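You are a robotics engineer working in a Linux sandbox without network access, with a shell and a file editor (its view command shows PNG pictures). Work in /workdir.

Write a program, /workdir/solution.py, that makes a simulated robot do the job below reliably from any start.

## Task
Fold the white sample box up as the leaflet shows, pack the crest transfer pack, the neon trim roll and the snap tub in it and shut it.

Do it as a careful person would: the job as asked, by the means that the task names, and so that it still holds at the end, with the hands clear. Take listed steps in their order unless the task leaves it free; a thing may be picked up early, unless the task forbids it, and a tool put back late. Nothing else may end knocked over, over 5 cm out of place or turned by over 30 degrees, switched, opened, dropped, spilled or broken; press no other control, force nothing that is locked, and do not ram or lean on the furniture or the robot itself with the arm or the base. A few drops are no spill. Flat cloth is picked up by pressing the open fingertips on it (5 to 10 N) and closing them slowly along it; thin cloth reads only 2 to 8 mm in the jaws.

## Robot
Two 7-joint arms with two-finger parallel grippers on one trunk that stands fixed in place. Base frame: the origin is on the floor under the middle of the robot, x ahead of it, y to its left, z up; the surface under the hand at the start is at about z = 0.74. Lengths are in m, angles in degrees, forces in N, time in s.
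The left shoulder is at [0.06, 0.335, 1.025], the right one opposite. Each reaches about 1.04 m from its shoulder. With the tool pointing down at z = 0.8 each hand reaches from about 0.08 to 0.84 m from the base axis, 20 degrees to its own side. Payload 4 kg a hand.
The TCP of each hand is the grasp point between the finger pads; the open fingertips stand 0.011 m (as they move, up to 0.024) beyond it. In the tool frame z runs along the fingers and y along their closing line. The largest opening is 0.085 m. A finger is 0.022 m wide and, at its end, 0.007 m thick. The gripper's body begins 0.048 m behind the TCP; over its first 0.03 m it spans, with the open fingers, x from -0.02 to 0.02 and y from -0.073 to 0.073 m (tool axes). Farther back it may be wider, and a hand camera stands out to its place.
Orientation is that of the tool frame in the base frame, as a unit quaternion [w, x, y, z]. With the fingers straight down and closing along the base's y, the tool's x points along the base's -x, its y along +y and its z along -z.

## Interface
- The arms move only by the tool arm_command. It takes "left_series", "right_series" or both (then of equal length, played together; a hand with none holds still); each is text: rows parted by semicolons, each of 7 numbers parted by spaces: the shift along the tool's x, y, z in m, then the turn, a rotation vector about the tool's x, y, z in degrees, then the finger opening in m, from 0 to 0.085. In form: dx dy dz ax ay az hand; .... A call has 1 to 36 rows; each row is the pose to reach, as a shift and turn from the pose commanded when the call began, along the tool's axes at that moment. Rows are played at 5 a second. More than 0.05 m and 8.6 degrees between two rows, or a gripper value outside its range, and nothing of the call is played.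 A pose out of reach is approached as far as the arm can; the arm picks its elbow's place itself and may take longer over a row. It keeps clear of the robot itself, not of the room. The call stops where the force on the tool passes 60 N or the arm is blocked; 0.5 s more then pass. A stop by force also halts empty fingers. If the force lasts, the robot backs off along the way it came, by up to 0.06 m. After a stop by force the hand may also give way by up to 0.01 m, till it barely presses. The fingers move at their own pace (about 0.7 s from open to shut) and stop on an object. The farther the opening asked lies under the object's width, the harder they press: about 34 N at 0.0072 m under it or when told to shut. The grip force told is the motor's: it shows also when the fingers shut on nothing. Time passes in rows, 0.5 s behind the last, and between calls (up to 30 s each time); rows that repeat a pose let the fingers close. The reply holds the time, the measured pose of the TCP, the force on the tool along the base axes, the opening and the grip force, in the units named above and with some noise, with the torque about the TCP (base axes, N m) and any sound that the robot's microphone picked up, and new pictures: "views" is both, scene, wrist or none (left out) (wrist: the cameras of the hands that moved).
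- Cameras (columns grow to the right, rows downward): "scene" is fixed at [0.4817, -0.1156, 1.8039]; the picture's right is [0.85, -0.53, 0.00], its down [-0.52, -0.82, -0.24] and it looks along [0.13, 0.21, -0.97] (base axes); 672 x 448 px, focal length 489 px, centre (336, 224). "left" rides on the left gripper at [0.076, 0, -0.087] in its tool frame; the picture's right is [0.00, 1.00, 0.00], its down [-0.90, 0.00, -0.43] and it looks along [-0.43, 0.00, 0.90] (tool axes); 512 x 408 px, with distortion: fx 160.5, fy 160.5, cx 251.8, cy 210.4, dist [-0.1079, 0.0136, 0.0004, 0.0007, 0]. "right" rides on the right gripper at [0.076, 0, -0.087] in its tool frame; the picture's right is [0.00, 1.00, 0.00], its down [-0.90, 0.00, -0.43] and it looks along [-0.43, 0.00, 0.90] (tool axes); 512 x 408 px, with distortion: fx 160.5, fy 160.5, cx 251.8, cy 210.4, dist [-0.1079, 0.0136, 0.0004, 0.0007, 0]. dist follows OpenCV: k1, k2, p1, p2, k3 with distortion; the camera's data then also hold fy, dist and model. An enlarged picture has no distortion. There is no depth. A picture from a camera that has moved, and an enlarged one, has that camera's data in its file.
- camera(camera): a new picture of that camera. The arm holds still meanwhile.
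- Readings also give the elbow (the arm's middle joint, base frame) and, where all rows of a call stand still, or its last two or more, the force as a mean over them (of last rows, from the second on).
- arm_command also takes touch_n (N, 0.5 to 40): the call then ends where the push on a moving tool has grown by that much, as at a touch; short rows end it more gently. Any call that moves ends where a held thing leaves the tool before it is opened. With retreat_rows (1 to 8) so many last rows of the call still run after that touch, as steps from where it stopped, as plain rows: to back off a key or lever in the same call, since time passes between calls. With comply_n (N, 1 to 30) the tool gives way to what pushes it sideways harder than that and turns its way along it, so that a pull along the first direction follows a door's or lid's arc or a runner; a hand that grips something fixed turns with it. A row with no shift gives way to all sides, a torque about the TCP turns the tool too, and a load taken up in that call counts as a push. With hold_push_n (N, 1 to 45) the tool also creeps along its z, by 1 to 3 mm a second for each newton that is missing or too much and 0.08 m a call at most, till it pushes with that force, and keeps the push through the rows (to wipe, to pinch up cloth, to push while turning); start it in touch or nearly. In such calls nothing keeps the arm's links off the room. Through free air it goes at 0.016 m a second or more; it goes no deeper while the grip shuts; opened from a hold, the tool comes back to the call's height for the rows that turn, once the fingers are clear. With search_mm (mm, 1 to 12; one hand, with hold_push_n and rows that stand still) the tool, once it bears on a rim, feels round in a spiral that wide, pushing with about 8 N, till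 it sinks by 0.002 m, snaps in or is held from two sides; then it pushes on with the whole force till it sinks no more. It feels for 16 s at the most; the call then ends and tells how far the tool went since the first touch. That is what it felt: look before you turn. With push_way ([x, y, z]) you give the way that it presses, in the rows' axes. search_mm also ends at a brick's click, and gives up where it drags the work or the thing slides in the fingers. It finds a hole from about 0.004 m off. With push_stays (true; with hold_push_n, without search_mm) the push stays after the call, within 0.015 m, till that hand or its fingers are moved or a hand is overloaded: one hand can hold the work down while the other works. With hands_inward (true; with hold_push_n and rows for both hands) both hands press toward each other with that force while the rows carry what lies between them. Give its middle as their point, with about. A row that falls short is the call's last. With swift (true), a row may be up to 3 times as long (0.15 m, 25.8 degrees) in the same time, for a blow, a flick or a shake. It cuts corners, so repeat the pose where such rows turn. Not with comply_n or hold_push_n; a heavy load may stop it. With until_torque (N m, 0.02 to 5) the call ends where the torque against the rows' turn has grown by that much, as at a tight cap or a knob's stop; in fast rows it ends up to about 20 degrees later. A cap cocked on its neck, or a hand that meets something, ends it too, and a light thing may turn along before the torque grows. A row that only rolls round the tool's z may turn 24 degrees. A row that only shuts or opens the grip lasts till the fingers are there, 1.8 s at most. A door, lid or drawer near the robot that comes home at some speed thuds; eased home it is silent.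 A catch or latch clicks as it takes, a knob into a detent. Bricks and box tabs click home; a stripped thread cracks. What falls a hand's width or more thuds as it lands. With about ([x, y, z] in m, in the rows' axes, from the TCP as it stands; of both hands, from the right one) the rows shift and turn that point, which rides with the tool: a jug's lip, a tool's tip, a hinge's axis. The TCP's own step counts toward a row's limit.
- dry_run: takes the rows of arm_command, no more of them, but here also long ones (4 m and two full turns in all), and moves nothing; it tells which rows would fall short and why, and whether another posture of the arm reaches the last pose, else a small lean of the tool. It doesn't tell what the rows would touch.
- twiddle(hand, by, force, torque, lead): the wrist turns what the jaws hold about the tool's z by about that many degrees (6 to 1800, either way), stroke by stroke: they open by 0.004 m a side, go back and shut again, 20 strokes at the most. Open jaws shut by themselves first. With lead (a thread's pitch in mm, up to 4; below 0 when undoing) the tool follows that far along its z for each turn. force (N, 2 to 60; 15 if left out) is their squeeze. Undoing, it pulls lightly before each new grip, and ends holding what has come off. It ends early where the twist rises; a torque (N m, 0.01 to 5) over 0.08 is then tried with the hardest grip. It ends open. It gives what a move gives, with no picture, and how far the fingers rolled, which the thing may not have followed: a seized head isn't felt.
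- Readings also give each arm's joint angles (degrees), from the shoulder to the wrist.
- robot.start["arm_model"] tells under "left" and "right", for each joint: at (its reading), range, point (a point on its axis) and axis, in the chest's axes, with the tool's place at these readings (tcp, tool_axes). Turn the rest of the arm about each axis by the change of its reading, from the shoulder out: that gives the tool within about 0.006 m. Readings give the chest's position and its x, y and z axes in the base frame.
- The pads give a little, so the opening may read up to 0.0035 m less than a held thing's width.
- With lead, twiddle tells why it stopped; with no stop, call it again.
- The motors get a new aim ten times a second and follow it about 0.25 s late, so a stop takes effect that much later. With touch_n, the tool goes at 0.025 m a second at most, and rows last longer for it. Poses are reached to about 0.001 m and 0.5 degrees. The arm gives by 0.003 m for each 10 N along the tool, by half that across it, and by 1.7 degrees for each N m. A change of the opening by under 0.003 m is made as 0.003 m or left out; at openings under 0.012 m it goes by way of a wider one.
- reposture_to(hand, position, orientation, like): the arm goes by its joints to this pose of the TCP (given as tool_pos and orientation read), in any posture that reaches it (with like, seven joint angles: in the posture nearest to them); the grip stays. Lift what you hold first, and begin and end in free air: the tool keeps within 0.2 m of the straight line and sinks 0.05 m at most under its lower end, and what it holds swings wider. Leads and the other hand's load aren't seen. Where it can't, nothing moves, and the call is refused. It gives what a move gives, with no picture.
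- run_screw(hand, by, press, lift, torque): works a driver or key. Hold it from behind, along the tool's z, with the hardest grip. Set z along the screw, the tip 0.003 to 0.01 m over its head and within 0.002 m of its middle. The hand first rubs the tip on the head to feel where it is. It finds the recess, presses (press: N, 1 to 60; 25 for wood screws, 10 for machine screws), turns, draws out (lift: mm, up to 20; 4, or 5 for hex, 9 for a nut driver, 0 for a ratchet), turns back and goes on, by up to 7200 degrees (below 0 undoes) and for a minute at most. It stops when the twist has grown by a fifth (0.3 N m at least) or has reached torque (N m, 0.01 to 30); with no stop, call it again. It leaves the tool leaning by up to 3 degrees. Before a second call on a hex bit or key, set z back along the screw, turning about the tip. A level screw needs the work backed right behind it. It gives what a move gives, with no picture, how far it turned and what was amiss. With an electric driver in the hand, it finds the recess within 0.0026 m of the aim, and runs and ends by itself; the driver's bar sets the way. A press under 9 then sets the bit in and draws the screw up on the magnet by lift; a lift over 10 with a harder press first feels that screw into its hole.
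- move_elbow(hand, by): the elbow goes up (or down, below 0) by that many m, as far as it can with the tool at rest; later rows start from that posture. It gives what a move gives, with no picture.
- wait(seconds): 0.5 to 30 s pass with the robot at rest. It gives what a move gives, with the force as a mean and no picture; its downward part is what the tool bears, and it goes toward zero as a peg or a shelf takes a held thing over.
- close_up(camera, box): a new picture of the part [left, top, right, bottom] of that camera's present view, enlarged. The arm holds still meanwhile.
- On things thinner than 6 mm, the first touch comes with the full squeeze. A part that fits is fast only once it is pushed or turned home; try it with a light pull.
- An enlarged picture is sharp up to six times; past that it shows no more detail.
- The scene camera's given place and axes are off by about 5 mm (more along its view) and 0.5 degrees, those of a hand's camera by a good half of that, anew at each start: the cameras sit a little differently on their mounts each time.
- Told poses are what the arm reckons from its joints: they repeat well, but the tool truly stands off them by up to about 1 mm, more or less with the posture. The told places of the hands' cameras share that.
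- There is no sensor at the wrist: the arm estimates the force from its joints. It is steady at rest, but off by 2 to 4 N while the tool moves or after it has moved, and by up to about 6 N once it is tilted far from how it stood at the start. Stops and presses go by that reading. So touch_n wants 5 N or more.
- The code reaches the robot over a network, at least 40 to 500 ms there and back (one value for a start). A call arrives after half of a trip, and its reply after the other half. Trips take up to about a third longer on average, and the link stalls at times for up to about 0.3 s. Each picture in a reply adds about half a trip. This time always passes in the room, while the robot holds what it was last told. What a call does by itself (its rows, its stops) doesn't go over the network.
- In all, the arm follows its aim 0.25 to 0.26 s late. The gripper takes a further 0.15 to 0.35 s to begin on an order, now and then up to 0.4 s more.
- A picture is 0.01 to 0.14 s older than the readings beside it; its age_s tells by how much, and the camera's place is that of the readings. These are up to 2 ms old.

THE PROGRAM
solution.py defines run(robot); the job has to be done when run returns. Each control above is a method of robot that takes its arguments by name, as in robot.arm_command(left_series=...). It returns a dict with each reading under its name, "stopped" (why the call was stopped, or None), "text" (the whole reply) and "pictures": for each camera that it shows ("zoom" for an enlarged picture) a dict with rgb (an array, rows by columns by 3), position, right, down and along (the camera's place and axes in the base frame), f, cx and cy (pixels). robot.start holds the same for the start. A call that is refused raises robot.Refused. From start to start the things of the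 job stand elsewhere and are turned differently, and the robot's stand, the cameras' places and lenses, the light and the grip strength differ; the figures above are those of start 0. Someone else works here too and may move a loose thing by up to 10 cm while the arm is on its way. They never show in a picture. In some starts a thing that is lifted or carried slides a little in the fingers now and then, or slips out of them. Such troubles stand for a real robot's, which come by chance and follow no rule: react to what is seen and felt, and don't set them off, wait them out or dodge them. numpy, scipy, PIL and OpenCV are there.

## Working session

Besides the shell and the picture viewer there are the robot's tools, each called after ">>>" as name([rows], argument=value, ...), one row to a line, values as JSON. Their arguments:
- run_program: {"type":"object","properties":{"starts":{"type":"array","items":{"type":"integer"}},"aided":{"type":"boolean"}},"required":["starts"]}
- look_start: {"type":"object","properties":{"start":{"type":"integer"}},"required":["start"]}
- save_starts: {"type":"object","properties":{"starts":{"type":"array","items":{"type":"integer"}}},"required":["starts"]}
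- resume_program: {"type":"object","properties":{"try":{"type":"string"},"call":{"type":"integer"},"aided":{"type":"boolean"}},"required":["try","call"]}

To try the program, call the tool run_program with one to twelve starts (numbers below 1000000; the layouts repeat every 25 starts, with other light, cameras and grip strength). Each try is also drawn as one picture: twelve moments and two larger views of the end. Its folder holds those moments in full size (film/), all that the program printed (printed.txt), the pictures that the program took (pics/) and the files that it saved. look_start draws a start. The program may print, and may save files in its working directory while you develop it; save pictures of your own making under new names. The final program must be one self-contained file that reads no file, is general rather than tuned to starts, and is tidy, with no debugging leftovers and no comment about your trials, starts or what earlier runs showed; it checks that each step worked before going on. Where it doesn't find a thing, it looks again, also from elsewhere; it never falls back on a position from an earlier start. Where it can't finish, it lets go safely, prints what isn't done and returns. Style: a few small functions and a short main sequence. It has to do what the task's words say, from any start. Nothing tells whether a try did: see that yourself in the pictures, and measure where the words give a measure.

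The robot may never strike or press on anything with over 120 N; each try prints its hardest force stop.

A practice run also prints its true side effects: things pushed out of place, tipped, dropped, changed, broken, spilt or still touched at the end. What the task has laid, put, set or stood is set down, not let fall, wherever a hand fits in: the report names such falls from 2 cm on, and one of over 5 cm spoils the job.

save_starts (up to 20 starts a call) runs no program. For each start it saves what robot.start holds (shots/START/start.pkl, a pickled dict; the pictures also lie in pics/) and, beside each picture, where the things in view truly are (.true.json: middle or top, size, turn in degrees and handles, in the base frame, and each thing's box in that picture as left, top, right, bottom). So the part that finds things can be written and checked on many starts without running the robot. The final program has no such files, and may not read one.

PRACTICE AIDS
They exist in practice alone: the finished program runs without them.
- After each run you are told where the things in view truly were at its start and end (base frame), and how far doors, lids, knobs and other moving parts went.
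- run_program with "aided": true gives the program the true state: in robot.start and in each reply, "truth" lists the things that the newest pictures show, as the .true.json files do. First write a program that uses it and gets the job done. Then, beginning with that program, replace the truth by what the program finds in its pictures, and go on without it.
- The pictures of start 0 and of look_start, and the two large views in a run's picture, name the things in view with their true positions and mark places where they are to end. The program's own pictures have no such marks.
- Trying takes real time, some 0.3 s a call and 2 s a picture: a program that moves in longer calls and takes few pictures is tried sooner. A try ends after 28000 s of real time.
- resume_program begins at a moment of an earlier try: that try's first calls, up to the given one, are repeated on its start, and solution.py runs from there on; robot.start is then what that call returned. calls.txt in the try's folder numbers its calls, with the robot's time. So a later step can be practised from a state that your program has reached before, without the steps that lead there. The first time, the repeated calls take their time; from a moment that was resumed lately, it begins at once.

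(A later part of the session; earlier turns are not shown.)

>>> resume_program(try="runs/074_start38", call=216, aided=true)

```text
start 38: the program ran to its end; ended at 534 s after 7 calls; force stops 0; side effects: sample trim is still touched; picture: runs/075_start38/film.png
truly, at the start (base frame, m): white sample box middle [0.614, -0.073, 0.741], turned 20.0 degrees; crest transfer pack middle [0.612, 0.337, 0.751], turned 166.0 degrees; white sample box inside top [0.614, -0.071, 0.743], turned 20.0 degrees; neon trim roll middle [0.753, -0.322, 0.752], turned 47.0 degrees; snap tub middle [0.895, -0.268, 0.755], turned -104.0 degrees; white sample box left front ear middle [0.548, -0.212, 0.741], turned to -0.0 degrees (shut 90.0, open 0.0); white sample box left side middle [0.511, -0.111, 0.741], turned to 0.0 degrees (shut 90.0, open 0.0); white sample box inner wall middle [0.67, -0.223, 0.741], turned to 0.0 degrees (shut 90.0, open 0.0); white sample box wall top middle [0.66, -0.198, 0.741], turned to -0.0 degrees (shut 90.0, open 0.0); white sample box front wall middle [0.651, -0.172, 0.741], turned to -0.0 degrees (shut 90.0, open 0.0); white sample box left lid wing middle [0.448, 0.089, 0.741], turned to 0.0 degrees (shut 90.0, open 0.0); white sample box lid flap middle [0.51, 0.211, 0.741], turned to 0.0 degrees (shut 90.0, open 0.0); white sample box lid middle [0.543, 0.121, 0.741], turned to -0.0 degrees (shut 90.0, open 0.0); white sample box left back ear middle [0.474, -0.012, 0.741], turned to 0.0 degrees (shut 90.0, open 0.0); white sample box right front ear middle [0.755, -0.135, 0.741], turned to -0.0 degrees (shut 90.0, open 0.0); white sample box back wall middle [0.578, 0.026, 0.741], turned to -0.0 degrees (shut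 90.0, open 0.0)
truly, at the end (base frame, m): white sample box middle [0.56, -0.086, 0.741], turned 1.0 degrees; crest transfer pack middle [0.521, -0.085, 0.754], turned 0.0 degrees; white sample box inside top [0.559, -0.084, 0.743], turned 1.0 degrees; neon trim roll middle [0.753, -0.322, 0.753], turned 47.0 degrees; snap tub middle [0.895, -0.268, 0.755], turned -104.0 degrees; white sample box lid flap middle [0.557, 0.15, 0.89], turned to 50.5 degrees (shut 90.0, open 0.0); white sample box lid middle [0.558, 0.093, 0.82], turned to 4.1 degrees (shut 90.0, open 0.0); white sample box left lid wing middle [0.477, 0.082, 0.836], turned to 94.5 degrees (shut 90.0, open 0.0); white sample box right lid wing middle [0.639, 0.084, 0.836], turned to 92.1 degrees (shut 90.0, open 0.0); white sample box front wall middle [0.56, -0.167, 0.766], turned to 89.4 degrees (shut 90.0, open 0.0); white sample box wall top middle [0.56, -0.164, 0.79], turned to 90.3 degrees (shut 90.0, open 0.0); white sample box inner wall middle [0.56, -0.16, 0.766], turned to 88.8 degrees (shut 90.0, open 0.0); white sample box right side middle [0.646, -0.085, 0.766], turned to 89.3 degrees (shut 90.0, open 0.0); white sample box left front ear middle [0.503, -0.164, 0.766], turned to 89.6 degrees (shut 90.0, open 0.0); white sample box back wall middle [0.559, 0.015, 0.756], turned to 36.6 degrees (shut 90.0, open 0.0); white sample box left back ear middle [0.499, -0.007, 0.766], turned to 89.0 degrees (shut 90.0, open 0.0)
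truly, parts that move: white sample box left front ear turns from 90 (shut) to 0 (open) degrees: -0 at the start, -27.9 to 156.4 on the way, 89.6 at the end; white sample box left side turns from 90 (shut) to 0 (open) degrees: 0 at the start, 0 to 146.3 on the way, 89.3 at the end; white sample box inner wall turns from 90 (shut) to 0 (open) degrees: 0 at the start, 0 to 109.5 on the way, 88.8 at the end; white sample box wall top turns from 90 (shut) to 0 (open) degrees: -0 at the start, -0 to 97.4 on the way, 90.3 at the end; white sample box front wall turns from 90 (shut) to 0 (open) degrees: -0 at the start, -0 to 90.7 on the way, 89.4 at the end; white sample box left lid wing turns from 90 (shut) to 0 (open) degrees: 0 at the start, 0 to 159.3 on the way, 94.5 at the end; white sample box lid flap turns from 90 (shut) to 0 (open) degrees: 0 at the start, 0 to 94.4 on the way, 50.5 at the end; white sample box lid turns from 90 (shut) to 0 (open) degrees: -0 at the start, -0.1 to 16.6 on the way, 4.1 at the end
start t=519.0 0.052 3.9 [0.751, -0.3209, 0.7671] [0.5, -0.8, 2.9] None ["right joints allow a turn about the tool's z of: [190.0, -190.0]"]
wait t=520.2 0.052 4.9 [0.751, -0.3209, 0.7671] [0.3, -0.8, 2.8] None []
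wait t=521.4 0.052 4.6 [0.751, -0.3209, 0.7671] [0.4, -0.9, 2.8] None []
0.047 t=523.6 0.052 21.2 [0.751, -0.3209, 0.7672] [0.3, -0.8, 2.6] None ["right joints allow a turn about the tool's z of: [190.0, -190.0]"]
0.082 t=525.9 0.0824 0.1 [0.751, -0.3209, 0.7672] [0.3, -0.8, 2.6] None ["right joints allow a turn about the tool's z of: [190.0, -190.0]"]
0.047 t=529.0 0.052 21.0 [0.751, -0.321, 0.7673] [0.3, -0.6, 2.7] None ["right joints allow a turn about the tool's z of: [190.0, -190.0]"]
0.082 t=531.4 0.0824 0.1 [0.751, -0.321, 0.7673] [0.3, -0.7, 2.5] None ["right joints allow a turn about the tool's z of: [190.0, -190.0]"]
0.044 t=533.9 0.052 21.8 [0.751, -0.321, 0.7673] [0.5, -0.8, 2.5] None ["right joints allow a turn about the tool's z of: [190.0, -190.0]"]
```

```bash
cd /workdir && cat build.sh && wc -l src/*.py && cat src/a_arms.py src/b_box.py
```

```text
#!/bin/bash
cd /workdir; cat src/a_arms.py src/b_box.py src/c_vision.py src/c2_cell.py src/d_fold.py src/e_items.py src/f_main.py > prog.py; python3 -c "import prog"
  174 src/a_arms.py
   90 src/b_box.py
   61 src/c2_cell.py
  257 src/c_vision.py
  333 src/d_fold.py
  209 src/e_items.py
  148 src/f_main.py
 1272 total
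"""Folds a roll-end mailer box from its flat blank, packs three things in it and shuts it.

Lengths are in mm, angles in degrees. The box frame has its origin on the table under the middle of
the box's floor, u pointing away from the robot and v pointing to the lid.
"""
import re
from collections import namedtuple
from contextlib import suppress
from copy import deepcopy

import cv2
import numpy as np
from scipy.ndimage import binary_fill_holes
from scipy.optimize import least_squares
from scipy.spatial.transform import Rotation

U, V, Z = np.eye(3)
TABLE = 740.0
SHOULDER = {'left': np.array([60.0, 335, 0]), 'right': np.array([60.0, -335, 0])}
REACH = 705      # from the shoulder, with the fingers straight down
WRIST = 310      # from the wrist to the fingertips

Pose = namedtuple('Pose', 'p R w')


class Failed(Exception):
    """A step could not be done."""


# ---------------------------------------------------------------- poses and arms

def turn(axis, angle):
    return Rotation.from_rotvec(np.multiply(axis, angle), degrees=True).as_matrix()


def way(angle):
    return turn(Z, angle) @ U


def heading(vector):
    return np.degrees(np.arctan2(vector[1], vector[0]))


def wrap(angle, period=360):
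    return (angle + period / 2) % period - period / 2


def unit(vector):
    return vector / np.linalg.norm(vector, axis=-1, keepdims=True)


def upright(facing=0, lean=0):
    """Fingers down, the camera on the side `facing`, the hand leaning to the second axis."""
    return turn(-U, lean) @ turn(Z, facing) @ np.diag([1.0, -1, -1])


def tip(point, R, opening=0, spot=(0, 0, 0), gap=None):
    """The pose that brings a spot (tool axes, from the fingertips, `gap` apart) to the point."""
    gap = opening if gap is None else gap
    length = np.sqrt(57.15 ** 2 - (gap / 2 - 5.8) ** 2) - 32.4
    return Pose(np.asarray(point, float) - R @ (np.asarray(spot) + length * Z), R, opening)


def shifted(pose, shift):
    return pose._replace(p=pose.p + shift)


def outward(hand, point):
    return (point - SHOULDER[hand]) * (1, 1, 0)


def pressed(hand, pose, depth):
    """The aim that presses straight down: the arm gives away from its shoulder as well as up."""
    return shifted(pose, -depth * (Z + 0.33 * unit(outward(hand, pose.p))))


def tween(a, b, share):
    """A pose between two others. The wrist never rolls the camera past the robot's side."""
    facing = [heading(pose.R[:, 0]) for pose in (a, b)]
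    tilt = [Rotation.from_matrix(pose.R @ upright(f).T).as_rotvec() for pose, f in zip((a, b), facing)]
    R = Rotation.from_rotvec(tilt[0] + share * (tilt[1] - tilt[0])).as_matrix()
    return Pose(a.p + share * (b.p - a.p), R @ upright(facing[0] + share * (facing[1] - facing[0])), b.w)


def angle_between(a, b):
    return np.degrees(Rotation.from_matrix(a.R.T @ b.R).magnitude())


def rows_needed(a, b, step):
    half = tween(a, b, 0.5)
    angle = 2 * max(angle_between(a, half), angle_between(half, b))
    return max(1, int(np.ceil(max(np.linalg.norm(b.p - a.p) / step, angle / 7.5) - 1e-6)))


def subdivided(start, goals, step):
    """Rows of poses for both hands that lead through the goals in short enough steps."""
    rows = []
    for a, b in zip([start, *goals], goals):
        count = max(rows_needed(a[hand], b[hand], step) for hand in SHOULDER)
        rows += [{hand: tween(a[hand], b[hand], (k + 1) / count) for hand in SHOULDER} for k in range(count)]
    return rows


def series(start, poses):
    rows = [[*(start.R.T @ (p - start.p) / 1000), *Rotation.from_matrix(start.R.T @ R).as_rotvec(degrees=True),
             w / 1000] for p, R, w in poses]
    return '; '.join(' '.join(f'{x:.5f}' for x in row) for row in rows)


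class Arms:
    """Moves the hands along paths of poses in the base frame."""

    def __init__(self, robot):
        self.robot, self.reading = robot, robot.start
        self.aim = {hand: self.measured(hand) for hand in SHOULDER}
        self.commanded = dict(self.aim)
        self.heard = ''

    def measured(self, hand):
        w, x, y, z = self.reading[hand + '_orientation']
        return Pose(1000 * np.array(self.reading[hand + '_tool_pos']), Rotation.from_quat([x, y, z, w]).as_matrix(),
                    float(np.clip(1000 * self.reading[hand + '_gripper_width'], 0, 85)))

    def resync(self, hand):
        """After a stop the commanded pose is only roughly known; the reading of a free hand tells it."""
        here, aim = self.measured(hand), self.aim[hand]
        if np.linalg.norm(here.p - aim.p) > 1.7 or angle_between(here, aim) > 0.6:
            self.aim[hand] = self.commanded[hand] = here._replace(w=aim.w)

    def wait(self, seconds):
        self.reading = self.robot.wait(seconds=seconds)

    def reposture(self, hand, pose):
        x, y, z, w = Rotation.from_matrix(pose.R).as_quat().tolist()
        self.reading = self.robot.reposture_to(hand=hand, position=(pose.p / 1000).tolist(), orientation=[w, x, y, z],
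                                               like=[-15, 30, -40, 85, 20, 72, -25])
        self.aim[hand] = self.commanded[hand] = pose

    def move(self, paths, step=45, carrying=False, **options):
        """Follows the paths together. Returns why the move was stopped, or None.

        Card that slides off the fingers stops the arm like a lost load; then the move goes on,
        as it does after a pose that was out of reach.
        """
        goals = [{**self.aim, **{hand: path[min(i, len(path) - 1)] for hand, path in paths.items()}}
                 for i in range(max(map(len, paths.values())))]
        rows = subdivided(self.aim, goals, step)
        for _ in range(len(rows) + 8):
            hands = [hand for hand in SHOULDER if hand in paths or self.commanded[hand] is not self.aim[hand]]
            done, stopped = self.play(hands, rows[:36], options)
            if stopped and (carrying or 'left the tool' not in stopped):
                self.aim.update({hand: self.commanded[hand] for hand in paths})
                return stopped
            rows = subdivided(self.commanded, rows[done:], 48)
            if not rows:
                return None
        raise Failed('the arm keeps being stopped')

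    def play(self, hands, rows, options):
        """Makes one call. Returns how many rows are done with, and why it was stopped."""
        calls = {hand + '_series': series(self.commanded[hand], [row[hand] for row in rows]) for hand in hands}
        self.reading = self.robot.arm_command(**calls, **options)
        text, stopped = self.reading['text'], self.reading['stopped']
        self.heard += ''.join(re.findall(r'heard:.*', text))
        short = dict(re.findall(r'(\w+) hand out of reach.*?row (\d+)', text))
        done = min(map(int, short.values()), default=len(rows))
        for hand in hands:
            pose = rows[done - 1][hand]
            self.aim[hand] = self.commanded[hand] = self.measured(hand)._replace(w=pose.w) if hand in short else pose
        if stopped:
            row = re.search(r'row (\d+)', stopped)
            done = max(0, int(row.group(1)) - 2) if row else 0
            self.commanded = {hand: self.measured(hand)._replace(w=rows[done][hand].w) for hand in SHOULDER}
        return done, stopped


# ---------------------------------------------------------------- the box

# A panel hangs on its parent by a hinge and lies `out` from it in the flat blank. Its cut edges, and
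# the folded ones that show from outside, are lines of (u, v) points with the panel on their left.
Panel = namedtuple('Panel', 'parent hinge out cuts folds', defaults=[()])


def mirrored(lines):
    return [[(-u, v) for u, v in line[::-1]] for line in lines]


def blank_panels():
    def both(*lines):
        return list(lines) + mirrored(lines)
    panels = {
        'front wall': Panel(None, 81.6, -V, both([(87.5, -129), (87.5, -85)])),
        'wall top': Panel('front wall', 129.6, -V, [], both([(84, -128.1), (0, -128.1)])),
        'inner wall': Panel('wall top', 136.5, -V, both([(81.5, -183), (84, -142)], [(66, -183), (81.5, -183)],
                                                        [(33, -186), (62, -186)], [(0, -183), (29, -183)])),
        'back wall': Panel(None, 81.6, V, both([(86.5, 85), (86.5, 128)])),
        'lid': Panel('back wall', 129.6, V, [], both([(83.5, 140), (83.5, 276)], [(76, 284.1), (0, 284.1)])),
        'flap': Panel('lid', 282.6, V, both([(77, 286), (65.5, 322), (0, 322)])),
    }
    for name, out, flip in (('far', U, list), ('near', -U, mirrored)):
        panels[name + ' side'] = Panel(None, 86.5, out, flip([[(135, -76), (135, 76)]]))
        panels[name + ' front ear'] = Panel(name + ' side', 78.2, -V,
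                                            flip([[(92, -138.5), (123, -138.5), (133, -118), (133, -82)]]))
        panels[name + ' back ear'] = Panel(name + ' side', 78.2, V,
                                           flip([[(133, 82), (133, 113), (123, 133.5), (92, 133.5)]]))
        panels[name + ' wing'] = Panel('lid', 82, out, flip([[(122.5, 180), (122.5, 260), (86, 274.5)]]))
    return panels


def dotted(lines):
    """Points about 7 mm apart along the lines, in the middle of the card, and the direction at each."""
    dots = [(a + share * (b - a), unit(b - a)) for line in lines for a, b in zip(np.array(line), np.array(line[1:]))
            for share in np.linspace(0, 1, 2 * round(np.linalg.norm(b - a) / 7) + 1)[1::2]]
    points, tangents = np.pad(np.reshape(dots, (-1, 2, 2)), ((0, 0), (0, 0), (0, 1))).transpose(1, 0, 2)
    return points + 1.5 * Z, tangents


PANELS = blank_panels()
DOTS = {name: (dotted(panel.cuts), dotted(panel.folds)) for name, panel in PANELS.items()}
LOCKED = {'front wall': 89.5, 'wall top': 92, 'inner wall': 87, 'far side': 89.5, 'near side': 89.5,
          'far front ear': 90, 'near front ear': 90}


class Box:
    """Where the box stands and how far each of its creases is folded."""

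    def __init__(self, origin, yaw, sign):
        self.origin, self.yaw, self.sign = np.array([*origin[:2], TABLE]), yaw, sign
        self.front_hand, self.lid_hand = ('right', 'left')[::sign]
        self.angles = dict.fromkeys(PANELS, 0.0)
        self.fixed, self.hidden = [], []

    @property
    def axes(self):
        return turn(Z, self.yaw) * (1, self.sign, 1)

    def point(self, local):
        return self.origin + np.asarray(local) @ self.axes.T

    def local(self, point):
        return (point - self.origin) @ self.axes

    def world(self, pose):
        return Pose(self.point(pose.p), self.axes @ pose.R * (1, self.sign, 1), pose.w)

    def placing(self, name, angles=None):
        """The turn and shift that take a panel from the flat blank to where it is now."""
        if name is None:
            return np.eye(3), np.zeros(3)
        angles = angles or self.angles
        panel = PANELS[name]
        R, hinge = turn(np.cross(panel.out, Z), angles[name]), panel.hinge * panel.out + 1.5 * Z
        parent, shift = self.placing(panel.parent, angles)
        return parent @ R, parent @ (hinge - R @ hinge) + shift

    def lock(self):
        """With the tabs in their slots the front wall and the sides stand square."""
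        self.angles.update(LOCKED)
        self.fixed, self.hidden = list(LOCKED), ['inner wall', 'far front ear', 'near front ear']

    def headroom(self):
        """A height at which the fingertips pass over the box."""
        R, shift = self.placing('lid')
        return max(130, (R @ (282.6 * V) + shift)[2] + 85)
```

```bash
cd /workdir && cat src/c_vision.py src/c2_cell.py
```

```text
# ---------------------------------------------------------------- pictures

class View:
    """A hand camera's picture, in colours that make the box's card white.

    `mount` is how the camera sits off its told place: a shift and a turn in its own axes.
    """

    def __init__(self, picture, mount, white=None):
        self.picture, self.mount = picture, mount
        self.told_axes = np.column_stack([picture[k] for k in ('right', 'down', 'along')])
        self.eye = self.placing(mount)[0]
        rgb = cv2.GaussianBlur(picture['rgb'].astype(np.float32), (0, 0), 0.6)
        self.white = self.card_colour(rgb) if white is None else white
        self.colours = rgb / self.white
        black = (self.colours.max(axis=2) < 0.28).astype(np.uint8)
        hands = cv2.dilate(cv2.erode(black, np.ones((6, 6))), np.ones((13, 13))) > 0
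        red, _, blue = np.moveaxis(self.colours, -1, 0)
        self.whiteness = np.where(hands, np.nan, 2 * blue - red)
        self.wood = np.clip((red - blue) / (red + blue + 0.05) / 0.14 - 0.5, 0, 1)

    def card_colour(self, rgb):
        """The flat blank is the brightest thing in the middle of the table."""
        seen = self.sample(rgb, grid(range(480, 780, 5), range(-250, 250, 5), [TABLE]))
        seen = seen[np.isfinite(seen[:, 2])]
        return np.median(seen[seen[:, 2] >= np.percentile(seen[:, 2], 70)], axis=0)

    def placing(self, mount):
        return 1000 * self.picture['position'] + self.told_axes @ mount[:3], self.told_axes @ turn(mount[3:], 1)

    def project(self, points, mount=None):
        eye, axes = self.placing(self.mount if mount is None else mount)
        seen = (points - eye) @ axes
        x, y = np.moveaxis(seen[..., :2] / np.maximum(seen[..., 2:], 1), -1, 0)
        k1, k2, p1, p2, k3 = self.picture['dist']
        r2 = x * x + y * y
        gain = 1 + r2 * (k1 + r2 * (k2 + r2 * k3)) + 2 * (p1 * y + p2 * x)
        return np.stack([self.picture['cx'] + self.picture['f'] * (x * gain + p2 * r2),
                         self.picture['cy'] + self.picture['fy'] * (y * gain + p1 * r2)], axis=-1)

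    def sample(self, image, points):
        """The image's values where the points show in it; NaN outside."""
        shape = points.shape[:-1] + image.shape[2:]
        if not points.size:
            return np.zeros(shape)
        pixels = self.project(points).astype(np.float32).reshape(-1, points.shape[-2], 2)
        return cv2.remap(image, pixels, None, cv2.INTER_LINEAR, borderValue=[np.nan] * 3).reshape(shape)

    def contrast(self, points, outward_step):
        """How much whiter it is inside the edge points than outside."""
        inner, outer = (self.sample(self.whiteness, points + k * outward_step) for k in (-1, 1))
        return np.nan_to_num(inner - outer)


def grid(*axes):
    return np.stack(np.meshgrid(*axes, indexing='ij'), axis=-1).reshape(-1, len(axes)).astype(float)


# ---------------------------------------------------------------- seeing the box

Edges = namedtuple('Edges', 'panel flat points sideways')


def family(names):
    """These panels and all that hang on them."""
    children = [name for name, panel in PANELS.items() if panel.parent in names]
    return [*names, *family(children)] if names else []


def edges_in(view, box, names, angles=None):
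    """The panels' edges on the faces that the camera sees, in the box frame, with the way off the card."""
    eye, found = box.local(view.eye), []
    for name in names:
        R, shift = box.placing(name, angles)
        face = np.sign(((eye - shift) @ R)[2] - 1.5)
        for points, tangents in DOTS[name][:1 if face > 0 else 2]:
            sideways = face * np.cross(tangents @ R.T, Z)
            level = np.linalg.norm(sideways, axis=1) > 0.7
            flat = points[level] + 1.5 * face * Z
            found.append(Edges(np.full(len(flat), name), flat, flat @ R.T + shift, unit(sideways[level])))
    return Edges(*map(np.concatenate, zip(*found)))


def search_placing(box, views, names, span, turning, step):
    """Tries the box at places and turns round where it is believed to be, and moves it to the best."""
    offsets = box.origin + grid(*[np.arange(-span, span + 1, step)] * 2, [0])
    edges = [edges_in(view, box, names) for view in views]
    thin = slice(None, None, max(1, int(step / 2)))
    best = []
    for yaw in box.yaw + np.arange(-turning, turning + 0.1, step / 2.5):
        axes = Box(box.origin, yaw, box.sign).axes
        score = sum(view.contrast(offsets[:, None] + e.points[thin] @ axes.T, (step + 1) * e.sideways[thin] @ axes.T)
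                    .clip(-0.2, 0.5).sum(axis=1) for view, e in zip(views, edges))
        best.append((score.max(), yaw, score.argmax()))
    _, box.yaw, index = max(best)
    box.origin = offsets[index]


def search_angle(box, view, name):
    def score(angle):
        edges = edges_in(view, box, [n for n in family([name]) if n not in box.hidden], {**box.angles, name: angle})
        return view.contrast(box.point(edges.points), 2.5 * edges.sideways @ box.axes.T).clip(0, 0.3).sum()
    box.angles[name] = float(max(range(0, 112, 2), key=score))


def match_edges(view, box, names, reach):
    """Finds the model's edge points in the picture. Returns them with their pixels and the normals there."""
    edges = edges_in(view, box, names)
    points, sideways = box.point(edges.points), edges.sideways @ box.axes.T
    shifts = np.arange(-reach, reach + 0.1, 0.2)
    contrast = view.contrast(points + shifts[:, None, None] * sideways, 1.6 * sideways)
    peak = contrast.argmax(axis=0)
    good = (contrast.max(axis=0) > 0.17) & (peak > 0) & (peak < len(shifts) - 1)
    points = points + shifts[peak, None] * sideways
    pixels = view.project(points)
    along = unit(view.project(points + np.cross(sideways, Z)) - pixels)
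    return edges.panel[good], edges.flat[good], pixels[good], along[good, ::-1] * (1, -1)


def fit_box(box, views, names, free=(), mount_too=False):
    """Fits the box's place, the free creases and, if asked, the camera's mount to the edges seen.

    Returns how many edge points agree with the result.
    """
    start = np.array([*box.origin[:2], box.yaw, *(box.angles[name] for name in free), *views[0].mount])
    leeway = np.array([4, 4, 1.5] + [6] * len(free) + [3, 3, 3, 0.4, 0.4, 0.4])
    count = len(start) - 6 * (not mount_too)

    def apply(change):
        values = start + np.pad(change, (0, len(start) - count))
        box.origin, box.yaw = np.array([*values[:2], TABLE]), values[2]
        box.angles.update(zip(free, values[3:-6]))
        for view in views:
            view.mount = values[-6:]

    def misses(change, matches):
        apply(change)
        result = []
        for view, (panels, flat, pixels, normals) in zip(views, matches):
            points = np.zeros_like(flat)
            for name in set(panels):
                R, shift = box.placing(name)
                points[panels == name] = flat[panels == name] @ R.T + shift
            result.append(((view.project(box.point(points)) - pixels) * normals).sum(axis=1))
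        return np.concatenate([*result, change / leeway[:count]])
    change = np.zeros(count)
    for reach in (7, 4, 2.5):
        matches = [match_edges(view, box, names, reach) for view in views]
        change = least_squares(misses, change, loss='cauchy', f_scale=reach / 5, args=(matches,)).x
        left = misses(change, matches)
    return np.sum(abs(left[:-count]) < 0.8)


def find_blank(views):
    """The flat blank, wherever and however it lies, or None."""
    box = Box((640, 0), 0, 1)
    search_placing(box, views, PANELS, 180, 180, 9)
    box = Box(box.origin, wrap(box.yaw, 180), 1 if abs(wrap(box.yaw)) < 90 else -1)
    search_placing(box, views, PANELS, 12, 4, 3)
    return box if fit_box(box, views, PANELS) > 60 else None


def observe_box(box, view, names):
    """Updates the box's place and its creases, of which the named ones may stand at any angle.

    The box is looked for where it was and, in case it has been moved, all round. Returns how many
    edge points agree with the result.
    """
    shown = [name for name in PANELS if name not in box.hidden]
    steady = [name for name in shown if name not in family(names)]
    free = [name for name in shown if name in names or (box.angles[name] > 5 and name not in box.fixed)]

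    def match(guess):
        search_placing(guess, [view], steady, 8, 2.4, 2)
        for name in names:
            fit_box(guess, [view], steady, [crease for crease in free if crease in steady])
            search_angle(guess, view, name)
        return fit_box(guess, [view], shown, free)
    moved = deepcopy(box)
    search_placing(moved, [view], steady, 114, 24, 6)
    here, elsewhere = match(box), match(moved)
    if elsewhere < 1.3 * here + 10:
        return here
    box.origin, box.yaw, box.angles = moved.origin, moved.yaw, moved.angles
    return elsewhere


def front_outline(box, view):
    """The v at which the table comes into view in front of the box, taken at the height of its walls."""
    along = np.arange(0, -250, -0.5)
    points = grid(range(-40, 71, 10), along, [51]).reshape(-1, len(along), 3)
    wood = np.nan_to_num(view.sample(view.wood, box.point(points))).mean(axis=0) > 0.3
    return along[wood.argmax()] if wood.any() else np.nan


def find_table_edge(views):
    """The x at which the wood of the table begins."""
    points = grid(range(300, 600), range(-400, 401, 10), [TABLE]).reshape(300, -1, 3)
    wood = 0
    for view in views:
        red, _, blue = np.moveaxis(view.sample(view.colours, points), -1, 0)
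        wood = wood + np.nan_to_num(red - blue).clip(0, 0.2).sum(axis=1)
    return 303 + float(np.argmax(wood[6:] - wood[:-6]))


# ---------------------------------------------------------------- seeing the three things

# `spot` is the place in the box; `tint` is positive on the thing's colour, which it has from `low` up.
Thing = namedtuple('Thing', 'name width length height low spot tint')
Place = namedtuple('Place', 'p yaw')
THINGS = [Thing('crest transfer pack', 52, 78, 22, 0, (-39, 0), (-1.05, 0, 1, -0.03)),
          Thing('neon trim roll', 54, 54, 25, 0, (35, -24), (-0.8, 1.4, -1, -0.1)),
          Thing('snap tub', 48, 48, 30, 24, (37, 35), (1, -1.8, 0.7, -0.13))]


def outside(thing, yaw, offsets):
    """How far points, given from its middle, lie outside a thing that has its length along `yaw`."""
    along, across = abs(offsets[:, :2] @ turn(Z, yaw)[:2, :2]).T
    if thing.width == thing.length:
        return np.hypot(along, across) - thing.width / 2
    return np.maximum(along - thing.length / 2, across - thing.width / 2)


def footprint(thing, yaw, step, margin=0):
    """A mask of the thing seen from above."""
    axis = step * np.arange(-round(60 / step), round(60 / step) + 1)
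    mask = np.clip((margin - outside(thing, yaw, grid(axis, axis))) / step + 0.5, 0, 1)
    return mask.reshape(len(axis), -1).astype(np.float32)


def match_thing(view, thing, middle, span, step, yaws):
    """The place where the thing covers most of its colour and least wood, with none of its colour round it."""
    tinted = np.clip((view.colours @ thing.tint[:3] + thing.tint[3]) / 0.03, 0, 1)
    tinted[binary_fill_holes(tinted > 0.5)] = 1
    likeness = np.maximum(2 * tinted - 1, 0.2 + 0.8 * tinted - 1.2 * view.wood).astype(np.float32)
    axes = [np.arange(-half, half + step / 2, step) for half in span]
    points = (middle + grid(*axes, [0])).reshape(len(axes[0]), -1, 3)
    layers = [np.nan_to_num(view.sample(likeness, points + z * Z)) for z in (thing.low, thing.height)]
    label = cv2.getStructuringElement(cv2.MORPH_ELLIPSE, [2 * round(15 / step) + 1] * 2)
    layers = [cv2.morphologyEx(layer, cv2.MORPH_CLOSE, label) for layer in layers]
    fits = []
    for yaw in yaws if thing.width != thing.length else [0]:
        inner = footprint(thing, yaw, step)
        ring = footprint(thing, yaw, step, 12) - footprint(thing, yaw, step, 4)
        score = cv2.filter2D(np.mean(layers, axis=0), -1, inner / inner.sum())
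        score -= cv2.filter2D((np.min(layers, axis=0) - 0.3).clip(0), -1, ring / ring.sum())
        fits.append((score.max(), Place(points.reshape(-1, 3)[score.argmax()], yaw)))
    return max(fits, key=lambda fit: fit[0])


def find_thing(view, thing, floor=0):
    """Where the thing stands on the table, or `floor` above it; None if it is not to be seen."""
    _, rough = match_thing(view, thing, np.array([680, 0, TABLE + floor]), (260, 720), 4, range(0, 180, 12))
    score, place = match_thing(view, thing, rough.p, (75, 75), 0.7, rough.yaw + np.arange(-12, 12.1, 1.5))
    return place if score > 0.45 else None


# ---------------------------------------------------------------- the work place

class Cell:
    """The arms, their cameras and what is known of the things on the table."""

    def __init__(self, robot):
        self.arms = Arms(robot)
        self.mounts = {hand: np.zeros(6) for hand in SHOULDER}
        self.whites = {}
        self.box = None
        self.table_edge = None
        self.places = {}
        self.packed = []

    def move(self, hand, path, **options):
        """Follows a path given in the box frame."""
        if self.arms.move({hand: [self.box.world(pose) for pose in path]}, **options):
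            raise Failed(f'the {hand} hand was stopped: {self.arms.reading["stopped"]}')

    def move_both(self, front, back, **options):
        paths = {self.box.front_hand: front, self.box.lid_hand: back}
        if self.arms.move({hand: [self.box.world(pose) for pose in paths[hand]] for hand in paths}, **options):
            raise Failed(f'the hands were stopped: {self.arms.reading["stopped"]}')

    def travel(self, hand, goal):
        """Goes up, across and down to a pose in the base frame."""
        height = TABLE + 25 + (self.box.headroom() if self.box else 130)
        now = self.arms.aim[hand]
        up, over = (shifted(pose, max(0, height - pose.p[2]) * Z) for pose in (now, goal))
        self.arms.move({hand: [up, over, goal, goal]})
        self.arms.resync(hand)

    def stand_by(self, hand):
        """Takes a hand out of the other one's way, to its own end of the box."""
        v = -260 if hand == self.box.front_hand else 365
        pose = self.box.world(tip((0, v, 150), upright()))
        self.travel(hand, shifted(pose, (np.clip(pose.p[0], 480, 640) - pose.p[0]) * U))

    def view(self, hand):
        self.arms.resync(hand)
        view = View(self.arms.robot.camera(camera=hand)['pictures'][hand], self.mounts[hand], self.whites.get(hand))
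        self.whites[hand] = view.white
        return view

    def look_down(self, hand, v, height=130):
        self.move(hand, [tip((-55, v, height), upright())] * 4)
        return self.view(hand)

    def inspect(self, hand, v, name=None, height=130):
        """Looks down on the box and updates its place. Returns the angle of the named crease."""
        for higher in (0, 40, 80):
            if observe_box(self.box, self.look_down(hand, v, height + higher), [name] if name else []) > 25:
                return self.box.angles.get(name)
        raise Failed('the box is not to be seen')

    def crease_angle(self, hand, v, name):
        """Looks at one crease of a box that is held in its place."""
        search_angle(self.box, self.look_down(hand, v), name)
        return self.box.angles[name]
```

```bash
cd /workdir && cat src/d_fold.py
```

```text
# ---------------------------------------------------------------- folding

def hold(cell, hand, pose, depth, approach=90):
    """Presses the shut fingertips down on the card and leaves them there."""
    cell.move(hand, [shifted(pose, approach * Z), shifted(pose, 9 * Z), pose])
    cell.arms.move({hand: [pressed(hand, cell.box.world(pose), depth)] * 2})


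def unhold(cell, hand):
    now = cell.arms.measured(hand)._replace(w=0)
    cell.arms.move({hand: [shifted(now, 6 * Z), shifted(now, 90 * Z)]})


def release(cell):
    """Lets go of whatever the hands hold or press, and lifts them."""
    for hand in SHOULDER:
        here = cell.arms.measured(hand)
        here = here._replace(w=min(85, here.w + 14) if here.w > 1 else 0)
        cell.arms.aim[hand] = cell.arms.commanded[hand]
        cell.arms.move({hand: [here] * 5 + [shifted(here, 90 * Z)]}, step=20)


def edge_arc(radius, angle, below=0):
    """Where a panel's outer face is at that radius: how far out from its hinge, and how high."""
    c, s = np.cos(np.radians(angle)), np.sin(np.radians(angle))
    return radius * c + 1.5 * s, 1.5 + radius * s - 1.5 * c - below


class Flange:
    """A panel that is raised by its free edge with the flat of both fingers."""

    def __init__(self, middle, out, along, width):
        self.middle, self.out, self.along, self.width = np.array([*middle, 0.0]), out, along, width
        self.facing = wrap(heading(out), 180) if out[0] else heading(out)

    def pose(self, out, height, yaw=0, roll=0):
        R = turn(np.cross(self.out, self.along), yaw) @ turn(np.cross(self.along, Z), roll) @ upright(self.facing)
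        corner = upright(self.facing).T @ (-11 * self.out - 26.5 * self.along)
        return tip(self.middle + out * self.out - 26.5 * self.along + height * Z, R, 40, corner)


def lift_edge(cell, hand, flange, preload=6):
    """One finger presses on the edge and lifts it by friction; the other slips under and carries it up."""
    at, r = flange.pose, flange.width
    cell.move(hand, [at(r + 20, 90, 10), at(r + 20, 10, 10)] + [at(r + 20, -5, 10)] * 2)
    cell.move(hand, [at(r + 9.2 - preload, -6, 10)] * 2, step=5)
    path = [at(r + 9.2 - preload, -6, 10, roll) for roll in (3, 5, 7, 7)]
    path += [at(r + 9.2 * k - preload, -6, 10 * k, 7) for k in (0.5, 0, -0.3, -0.3)]
    for angle in np.arange(390 / r, 81, 195 / r):
        k = np.clip((80 - angle) / 40, 0, 1)
        path.append(at(*edge_arc(r - 1.5 - k * (preload - 1.5), angle, 9), -3 * k, 7 * k))
    path += [at(*edge_arc(r, angle, 12)) for angle in (70, 60, 50, 40, 30)]
    cell.move(hand, path + [at(r + 5, edge_arc(r, 30, 12)[1])])


def crease(cell, hand, flange, angle, dwell):
    """Folds a raised panel past where it is to stand, since the card springs back."""
    at, r = flange.pose, flange.width
    up = [at(*edge_arc(r, a, 12)) for a in range(30, 90, 6)]
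    over = [at(*edge_arc(r - 11, a)) for a in np.linspace(90, angle, 8)]
    cell.move(hand, up + over + over[-1:])
    cell.arms.wait(dwell)
    cell.move(hand, over[::-2] + [at(2, r - 9), at(35, r - 9), at(35, 90)])


def fold(cell, hand, name, flange, angle, enough, dwell=7):
    for preload in (6, 7, 8, 6, 9, 7):
        lift_edge(cell, hand, flange, preload)
        crease(cell, hand, flange, angle, dwell)
        if cell.inspect(hand, flange.middle[1], name) >= enough:
            return
    raise Failed(f'the {name} does not stay up')


def sweep_ear(cell, hand, side, end, angle):
    """Swings an ear in round its upright hinge with the shut fingers."""
    def at(a, height=10):
        ear = np.array([side, end, 0]) * way(90 + a)
        face = np.array([side, end, 0]) * way(a)
        R = upright(-side * end * (180 - angle) * np.clip((a - 30) / 90, 0, 1))
        x, y = abs(face @ R[:, :2])
        clear = 1.5 + max(11 * x + 6.5 * y, 8 * x + 14 * y)
        return tip(np.array([90 * side, 78.2 * end, height]) + 43 * ear + clear * face, R)
    approach = [shifted(at(-35, height), 15 * side * U) for height in (90, 90, 10)]
    cell.move(hand, approach + [at(a) for a in np.linspace(-27, angle, 16)] + [at(angle)])
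    cell.arms.wait(7)
    cell.move(hand, [at(a) for a in np.linspace(angle, 65, 5)[1:]] + [at(65, 90)])


def fold_ear(cell, hand, side, end):
    name = f"{'far' if side > 0 else 'near'} {'back' if end > 0 else 'front'} ear"
    for angle in (148, 155, 160):
        sweep_ear(cell, hand, side, end, angle)
        if cell.inspect(hand, 145 * end, name) >= 65:
            return
    raise Failed(f'the {name} does not stay in')


def fold_sides(cell):
    box = cell.box
    hold(cell, box.lid_hand, tip((0, 35, 3), upright(0, 30)), 20)
    cell.inspect(box.front_hand, -60)
    for name, side, angle in (('far side', 1, 161), ('near side', -1, 157)):
        fold(cell, box.front_hand, name, Flange((86.5 * side, -15), side * U, -V, 48.5), angle, 65)


def fold_ears(cell):
    box = cell.box
    for side in (1, -1):
        fold_ear(cell, box.front_hand, side, -1)
    unhold(cell, box.lid_hand)
    cell.move(box.lid_hand, [tip((0, 170, 130), upright())])
    hold(cell, box.front_hand, tip((0, -30, 3), upright(0, -30)), 16)
    cell.inspect(box.lid_hand, 120)
    for side in (1, -1):
        fold_ear(cell, box.lid_hand, side, 1)
    unhold(cell, box.front_hand)
    cell.stand_by(box.front_hand)


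def jaw(v, height, lean=0, opening=50, gap=None):
    """A pose of the open hand, given by the tip of the finger that is nearer the lid."""
    return leaning(v, height, lean, opening, (gap or opening) / 2, gap=gap)


def on_inner_wall(angle):
    """One fingertip on the inner wall, rolled over by that angle, the other backing the front wall.

    The tip rides round with the card: dragged toward its fellow, it would curl.
    """
    radius, lean = (np.interp(angle, (90, 120, 132, 149, 156), at) for at in ((39, 39, 39, 43, 46), (-28, -25, -22, -10, 0)))
    v, height, _ = (-74.8, 48.6, 0) + radius * way(90 - angle) + 1.5 * way(180 - angle)
    return jaw(v, height, lean, (v + 83.1) / np.cos(np.radians(lean)))


def square_sides(cell, hand):
    """On sides that lean out the ears stand too high for the front wall to roll over them."""
    push = [(122, 90), (122, 35), (108, 35), (101, 35)] + [(96, 35)] * 3 + [(104, 35), (115, 38), (115, 90)]
    cell.move(hand, [tip((side * u, -35, z), upright()) for side in (1, -1) for u, z in push])


def raise_front_strip(cell, hand):
    for preload in (5, 6, 4, 7, 5, 6):
        lift_edge(cell, hand, Flange((0, -81.6), -V, U, 101.4), preload)
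        cell.move(hand, [tip((0, -205, 110), upright(-90), 40)])
        if cell.crease_angle(hand, -210, 'front wall') > 20:
            return
        cell.inspect(hand, -110)
    raise Failed('the front wall does not come up')


def stand_front_wall(cell, hand):
    """A fingertip pushes the raised strip upright and on over the ears, then takes a new footing on it."""
    over = [(-80, 82, -5), (-66, 77, -12), (-54, 68, -20), (-44, 58, -25), (-42, 47, -28), (-41, 62, -28)]
    cell.move(hand, [jaw(-205, 120), jaw(-205, 22)])
    cell.move(hand, [jaw(*p) for p in ((-187, 24), (-175, 37), (-163, 50), (-143, 66), (-118, 77), (-94, 82))], step=12)
    cell.move(hand, [jaw(*p) for p in over], step=5)


def restand_front_wall(cell, hand):
    """The outer finger stands up a wall that has been rolled over once and has sprung back."""
    cell.move(hand, [jaw(-90, 130, -35, 75), jaw(-90, 82, -35, 75)])
    cell.move(hand, [jaw(-45, 80, -35, 75), jaw(-22, 76, -35, 75), jaw(-31, 73, -32, 62)], step=6)


def roll_front_wall(cell, hand):
    """Rolls the inner wall down and squeezes it against the front wall. Returns whether they have met."""
    cell.move(hand, [jaw(-39, 70, -28), jaw(-36.5, 58, -28)], step=5)
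    cell.move(hand, [on_inner_wall(a) for a in np.linspace(90, 156, 12)] + [on_inner_wall(156)] * 2, step=2)
    cell.move(hand, [jaw(-66, 6, 0, 0, 17)] * 4 + [jaw(-72, 7, 0, 0, 10)] + [jaw(-74, 7, 0, 0, 10)] * 4)
    for v in (-78, -80, -80, -82):
        if cell.arms.measured(hand).w > 11:
            cell.move(hand, [jaw(v, 9, -2, 0, 10)] * 15)
    return 7.5 < cell.arms.measured(hand).w <= 11


def seat_tabs(cell):
    """The other hand presses on the rolled wall; the tabs drop into their slots as the squeeze is eased."""
    front, back = cell.box.front_hand, cell.box.lid_hand
    cell.move(front, [jaw(-73.5, 7, 0, 0, 10)] * 2)
    unhold(cell, back)
    middle = cell.box.local(cell.arms.measured(front).p)[1]
    top = shifted(leaning(middle + 2, 53.5, 50, across=6.5), -54 * U)
    cell.move(back, [shifted(top, (0, 60, 60))])
    hold(cell, back, top, 12, approach=9)
    cell.arms.heard = ''
    for _ in range(3):
        cell.move(front, [jaw(-72, 7, 0, 14)] * 7)
        if 'click' in cell.arms.heard:
            break
        cell.move(front, [jaw(-73.5, 7, 0, 0, 10)] * 7)
    cell.move(front, [jaw(-66, 7, 0, 24)] * 5 + [jaw(-66, 85, 0, 24)], step=15)
    cell.move(back, [shifted(top, 6 * Z), shifted(top, (0, 80, 70)), tip((0, 100, 130), upright(0, 20))])
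    cell.move(front, [tip((0, -77, 85), upright())] * 4)
    hold(cell, front, tip((0, -77, 51), upright()), 21, approach=9)
    cell.arms.wait(2)
    return 'click' in cell.arms.heard


def lock_front_wall(cell):
    box, hand = cell.box, cell.box.front_hand
    holder = tip((0, 58, 3), upright(0, 35))
    hold(cell, box.lid_hand, holder, 20)
    cell.inspect(hand, -110)
    square_sides(cell, hand)
    raise_front_strip(cell, hand)
    stand = stand_front_wall
    for _ in range(4):
        with suppress(Failed):
            stand(cell, hand)
            stand = restand_front_wall
            if roll_front_wall(cell, hand) and seat_tabs(cell):
                unhold(cell, hand)
                box.lock()
                return cell.stand_by(box.lid_hand)
        release(cell)
        box.angles.update({'front wall': 52, 'wall top': 45, 'inner wall': 60})
        cell.inspect(box.lid_hand, 200)
        hold(cell, box.lid_hand, holder, 20)
    raise Failed('the tabs of the front wall do not lock')


def fold_lid_edges(cell):
    """The wings are creased to stand square. The flap is left springy: it holds the lid shut."""
    box, hand = cell.box, cell.box.lid_hand
    cell.inspect(hand, 225)
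    cell.move(box.front_hand, [tip((0, 100, 110), upright(0, -30))])
    hold(cell, box.front_hand, tip((0, 175, 3), upright(0, -30)), 22)
    cell.inspect(hand, 240)
    for name, side in (('far wing', 1), ('near wing', -1)):
        fold(cell, hand, name, Flange((82 * side, 225), side * U, V, 40.5), 162, 82)
    fold(cell, hand, 'flap', Flange((0, 282.6), V, U, 39.4), 100, 35, dwell=0.5)
    unhold(cell, box.front_hand)
    cell.move(box.front_hand, [tip((0, -60, 130), upright())])


# ---------------------------------------------------------------- the lid

def leaning(v, height, lean, opening=0, across=0, behind=0, gap=None):
    """A pose in the box's middle plane, of the spot `across` toward the lid and `behind` the tips."""
    return tip((0, v, height), upright(0, lean), opening, (0, -across, -behind), gap)


def hold_tray(cell):
    """The front hand presses on the front wall, lying low so that the lid can come down over it."""
    hand, pose = cell.box.front_hand, leaning(-79, 51, -58, across=-6.5)
    cell.move(hand, [shifted(pose, (0, -90, 70)), shifted(pose, (0, -30, 12))])
    hold(cell, hand, pose, 10, approach=9)


def behind_lid(angle, out=0):
    """The side of the shut fingers under the lid's front edge, wall and lid raised as one."""
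    v, height, _ = 81.6 * U + 1.5 * V + 201 * way(angle)
    return leaning(v + out, height, 50 - max(0, angle - 25) / 2, across=-13.5, behind=21)


def on_lid(angle):
    """The shut fingertips on the outside of the lid, which is tipped forward by that angle."""
    v, height, _ = 81.6 * U + 49.5 * V + 125 * way(90 + angle) + 1.5 * way(angle)
    return leaning(v, height, 20, across=-6.5)


def astride(angle, up=0, back=0):
    """One finger backs the back wall while the other bears on the lid, tipped forward by that angle."""
    offset = 1.5 + np.array([-1.5, 9.5, 0]) @ way(angle)
    lean = 180 - angle - np.degrees(np.arccos(offset / 85))
    return leaning(83.1 + back, 40 + up, lean, 85, across=42.5)


def pull_lid_up(cell, hand):
    """Lifts the lid by its flap, far enough for a finger to get under it."""
    def at(share, opening, up=22):
        lean = 25 - 62 * share
        v, height, _ = 81.6 * U + 1.5 * V + 48 * way(50 * share) + 153 * way(64 * share) + up * way(90 - lean)
        return leaning(v, height, lean, opening, gap=3)
    cell.move(hand, [at(0, 40, 90), at(0, 40)] + [at(0, 0)] * 5)
    if cell.arms.measured(hand).w > 1:
        cell.move(hand, [at(k, 0) for k in np.linspace(0, 1, 13)[1:]] + [at(1, 0)] * 15)
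        cell.move(hand, [at(k, 0) for k in (0.9, 0.8, 0.7, 0.6, 0.5)] + [at(0.5, 40)] * 5 + [at(0.5, 40, 80)])
    else:
        cell.move(hand, [at(0, 40)] * 5 + [at(0, 40, 90)])


def stand_lid(cell, hand, start):
    """Gets behind the lid and pushes it upright."""
    cell.move(hand, [leaning(365, 150, 30), behind_lid(start, 45), behind_lid(start, 5)])
    cell.move(hand, [behind_lid(a) for a in np.arange(start, 95, 4.8)] + [on_lid(10)])


def raise_lid(cell):
    box, hand = cell.box, cell.box.lid_hand
    for _ in range(3):
        cell.inspect(box.front_hand, -20)
        hold_tray(cell)
        pull_lid_up(cell, hand)
        stand_lid(cell, hand, 12)
        cell.arms.wait(2)
        cell.move(hand, [behind_lid(a) for a in range(90, 30, -10)] + [leaning(365, 150, 30)])
        unhold(cell, box.front_hand)
        box.angles['lid'] = 4
        if cell.inspect(box.front_hand, -10, 'back wall', 170) > 30:
            return
    raise Failed('the lid does not come up')


def crease_lid(cell):
    """Stands the back wall up and bends the lid forward on it."""
    box = cell.box
    start = cell.inspect(box.front_hand, -10, 'back wall', 170) - 2
    hold_tray(cell)
    stand_lid(cell, box.lid_hand, start)
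    cell.move(box.lid_hand, [on_lid(a) for a in (20, 30, 45, 55, 63, 63, 50, 35, 20, 10)], step=15)


def tuck_flap(cell):
    """One hand brings the lid down while the other pushes the flap in behind the front wall."""
    front, back = cell.box.front_hand, cell.box.lid_hand

    def pusher(v, height):
        return leaning(v, height, -42, across=6.5)
    cell.move(back, [astride(45, 70, 70)] * 4 + [astride(35, -12, 50), astride(35, -12, 28)], step=20)
    cell.move(back, [astride(35, -9, 15), astride(38, -5, 5), astride(45, -3, 1), astride(63)], step=6)
    cell.move(front, [leaning(-79, 56, -58, across=-6.5), leaning(-115, 58, -58, across=-6.5), pusher(-112, 100)])
    cell.move(back, [astride(68)], step=10)
    cell.move(front, [pusher(*p) for p in ((-93, 90), (-83, 82), (-73, 77), (-65, 76))], step=4)
    for angle, v, height in ((72, -65, 68), (76, -65, 64), (79, -66, 64), (81, -68, 64)):
        cell.move_both([pusher(v, height)], [astride(angle)], step=4)
    cell.move(front, [pusher(-85, 64), leaning(-170, 110, -42)])
    cell.move(back, [astride(a) for a in (84, 86, 88, 90, 90)], step=5)
    cell.arms.wait(8)
    cell.move(back, [astride(90, 0, 3), astride(90, 30, 8), astride(90, 120, 40)], step=15)
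```

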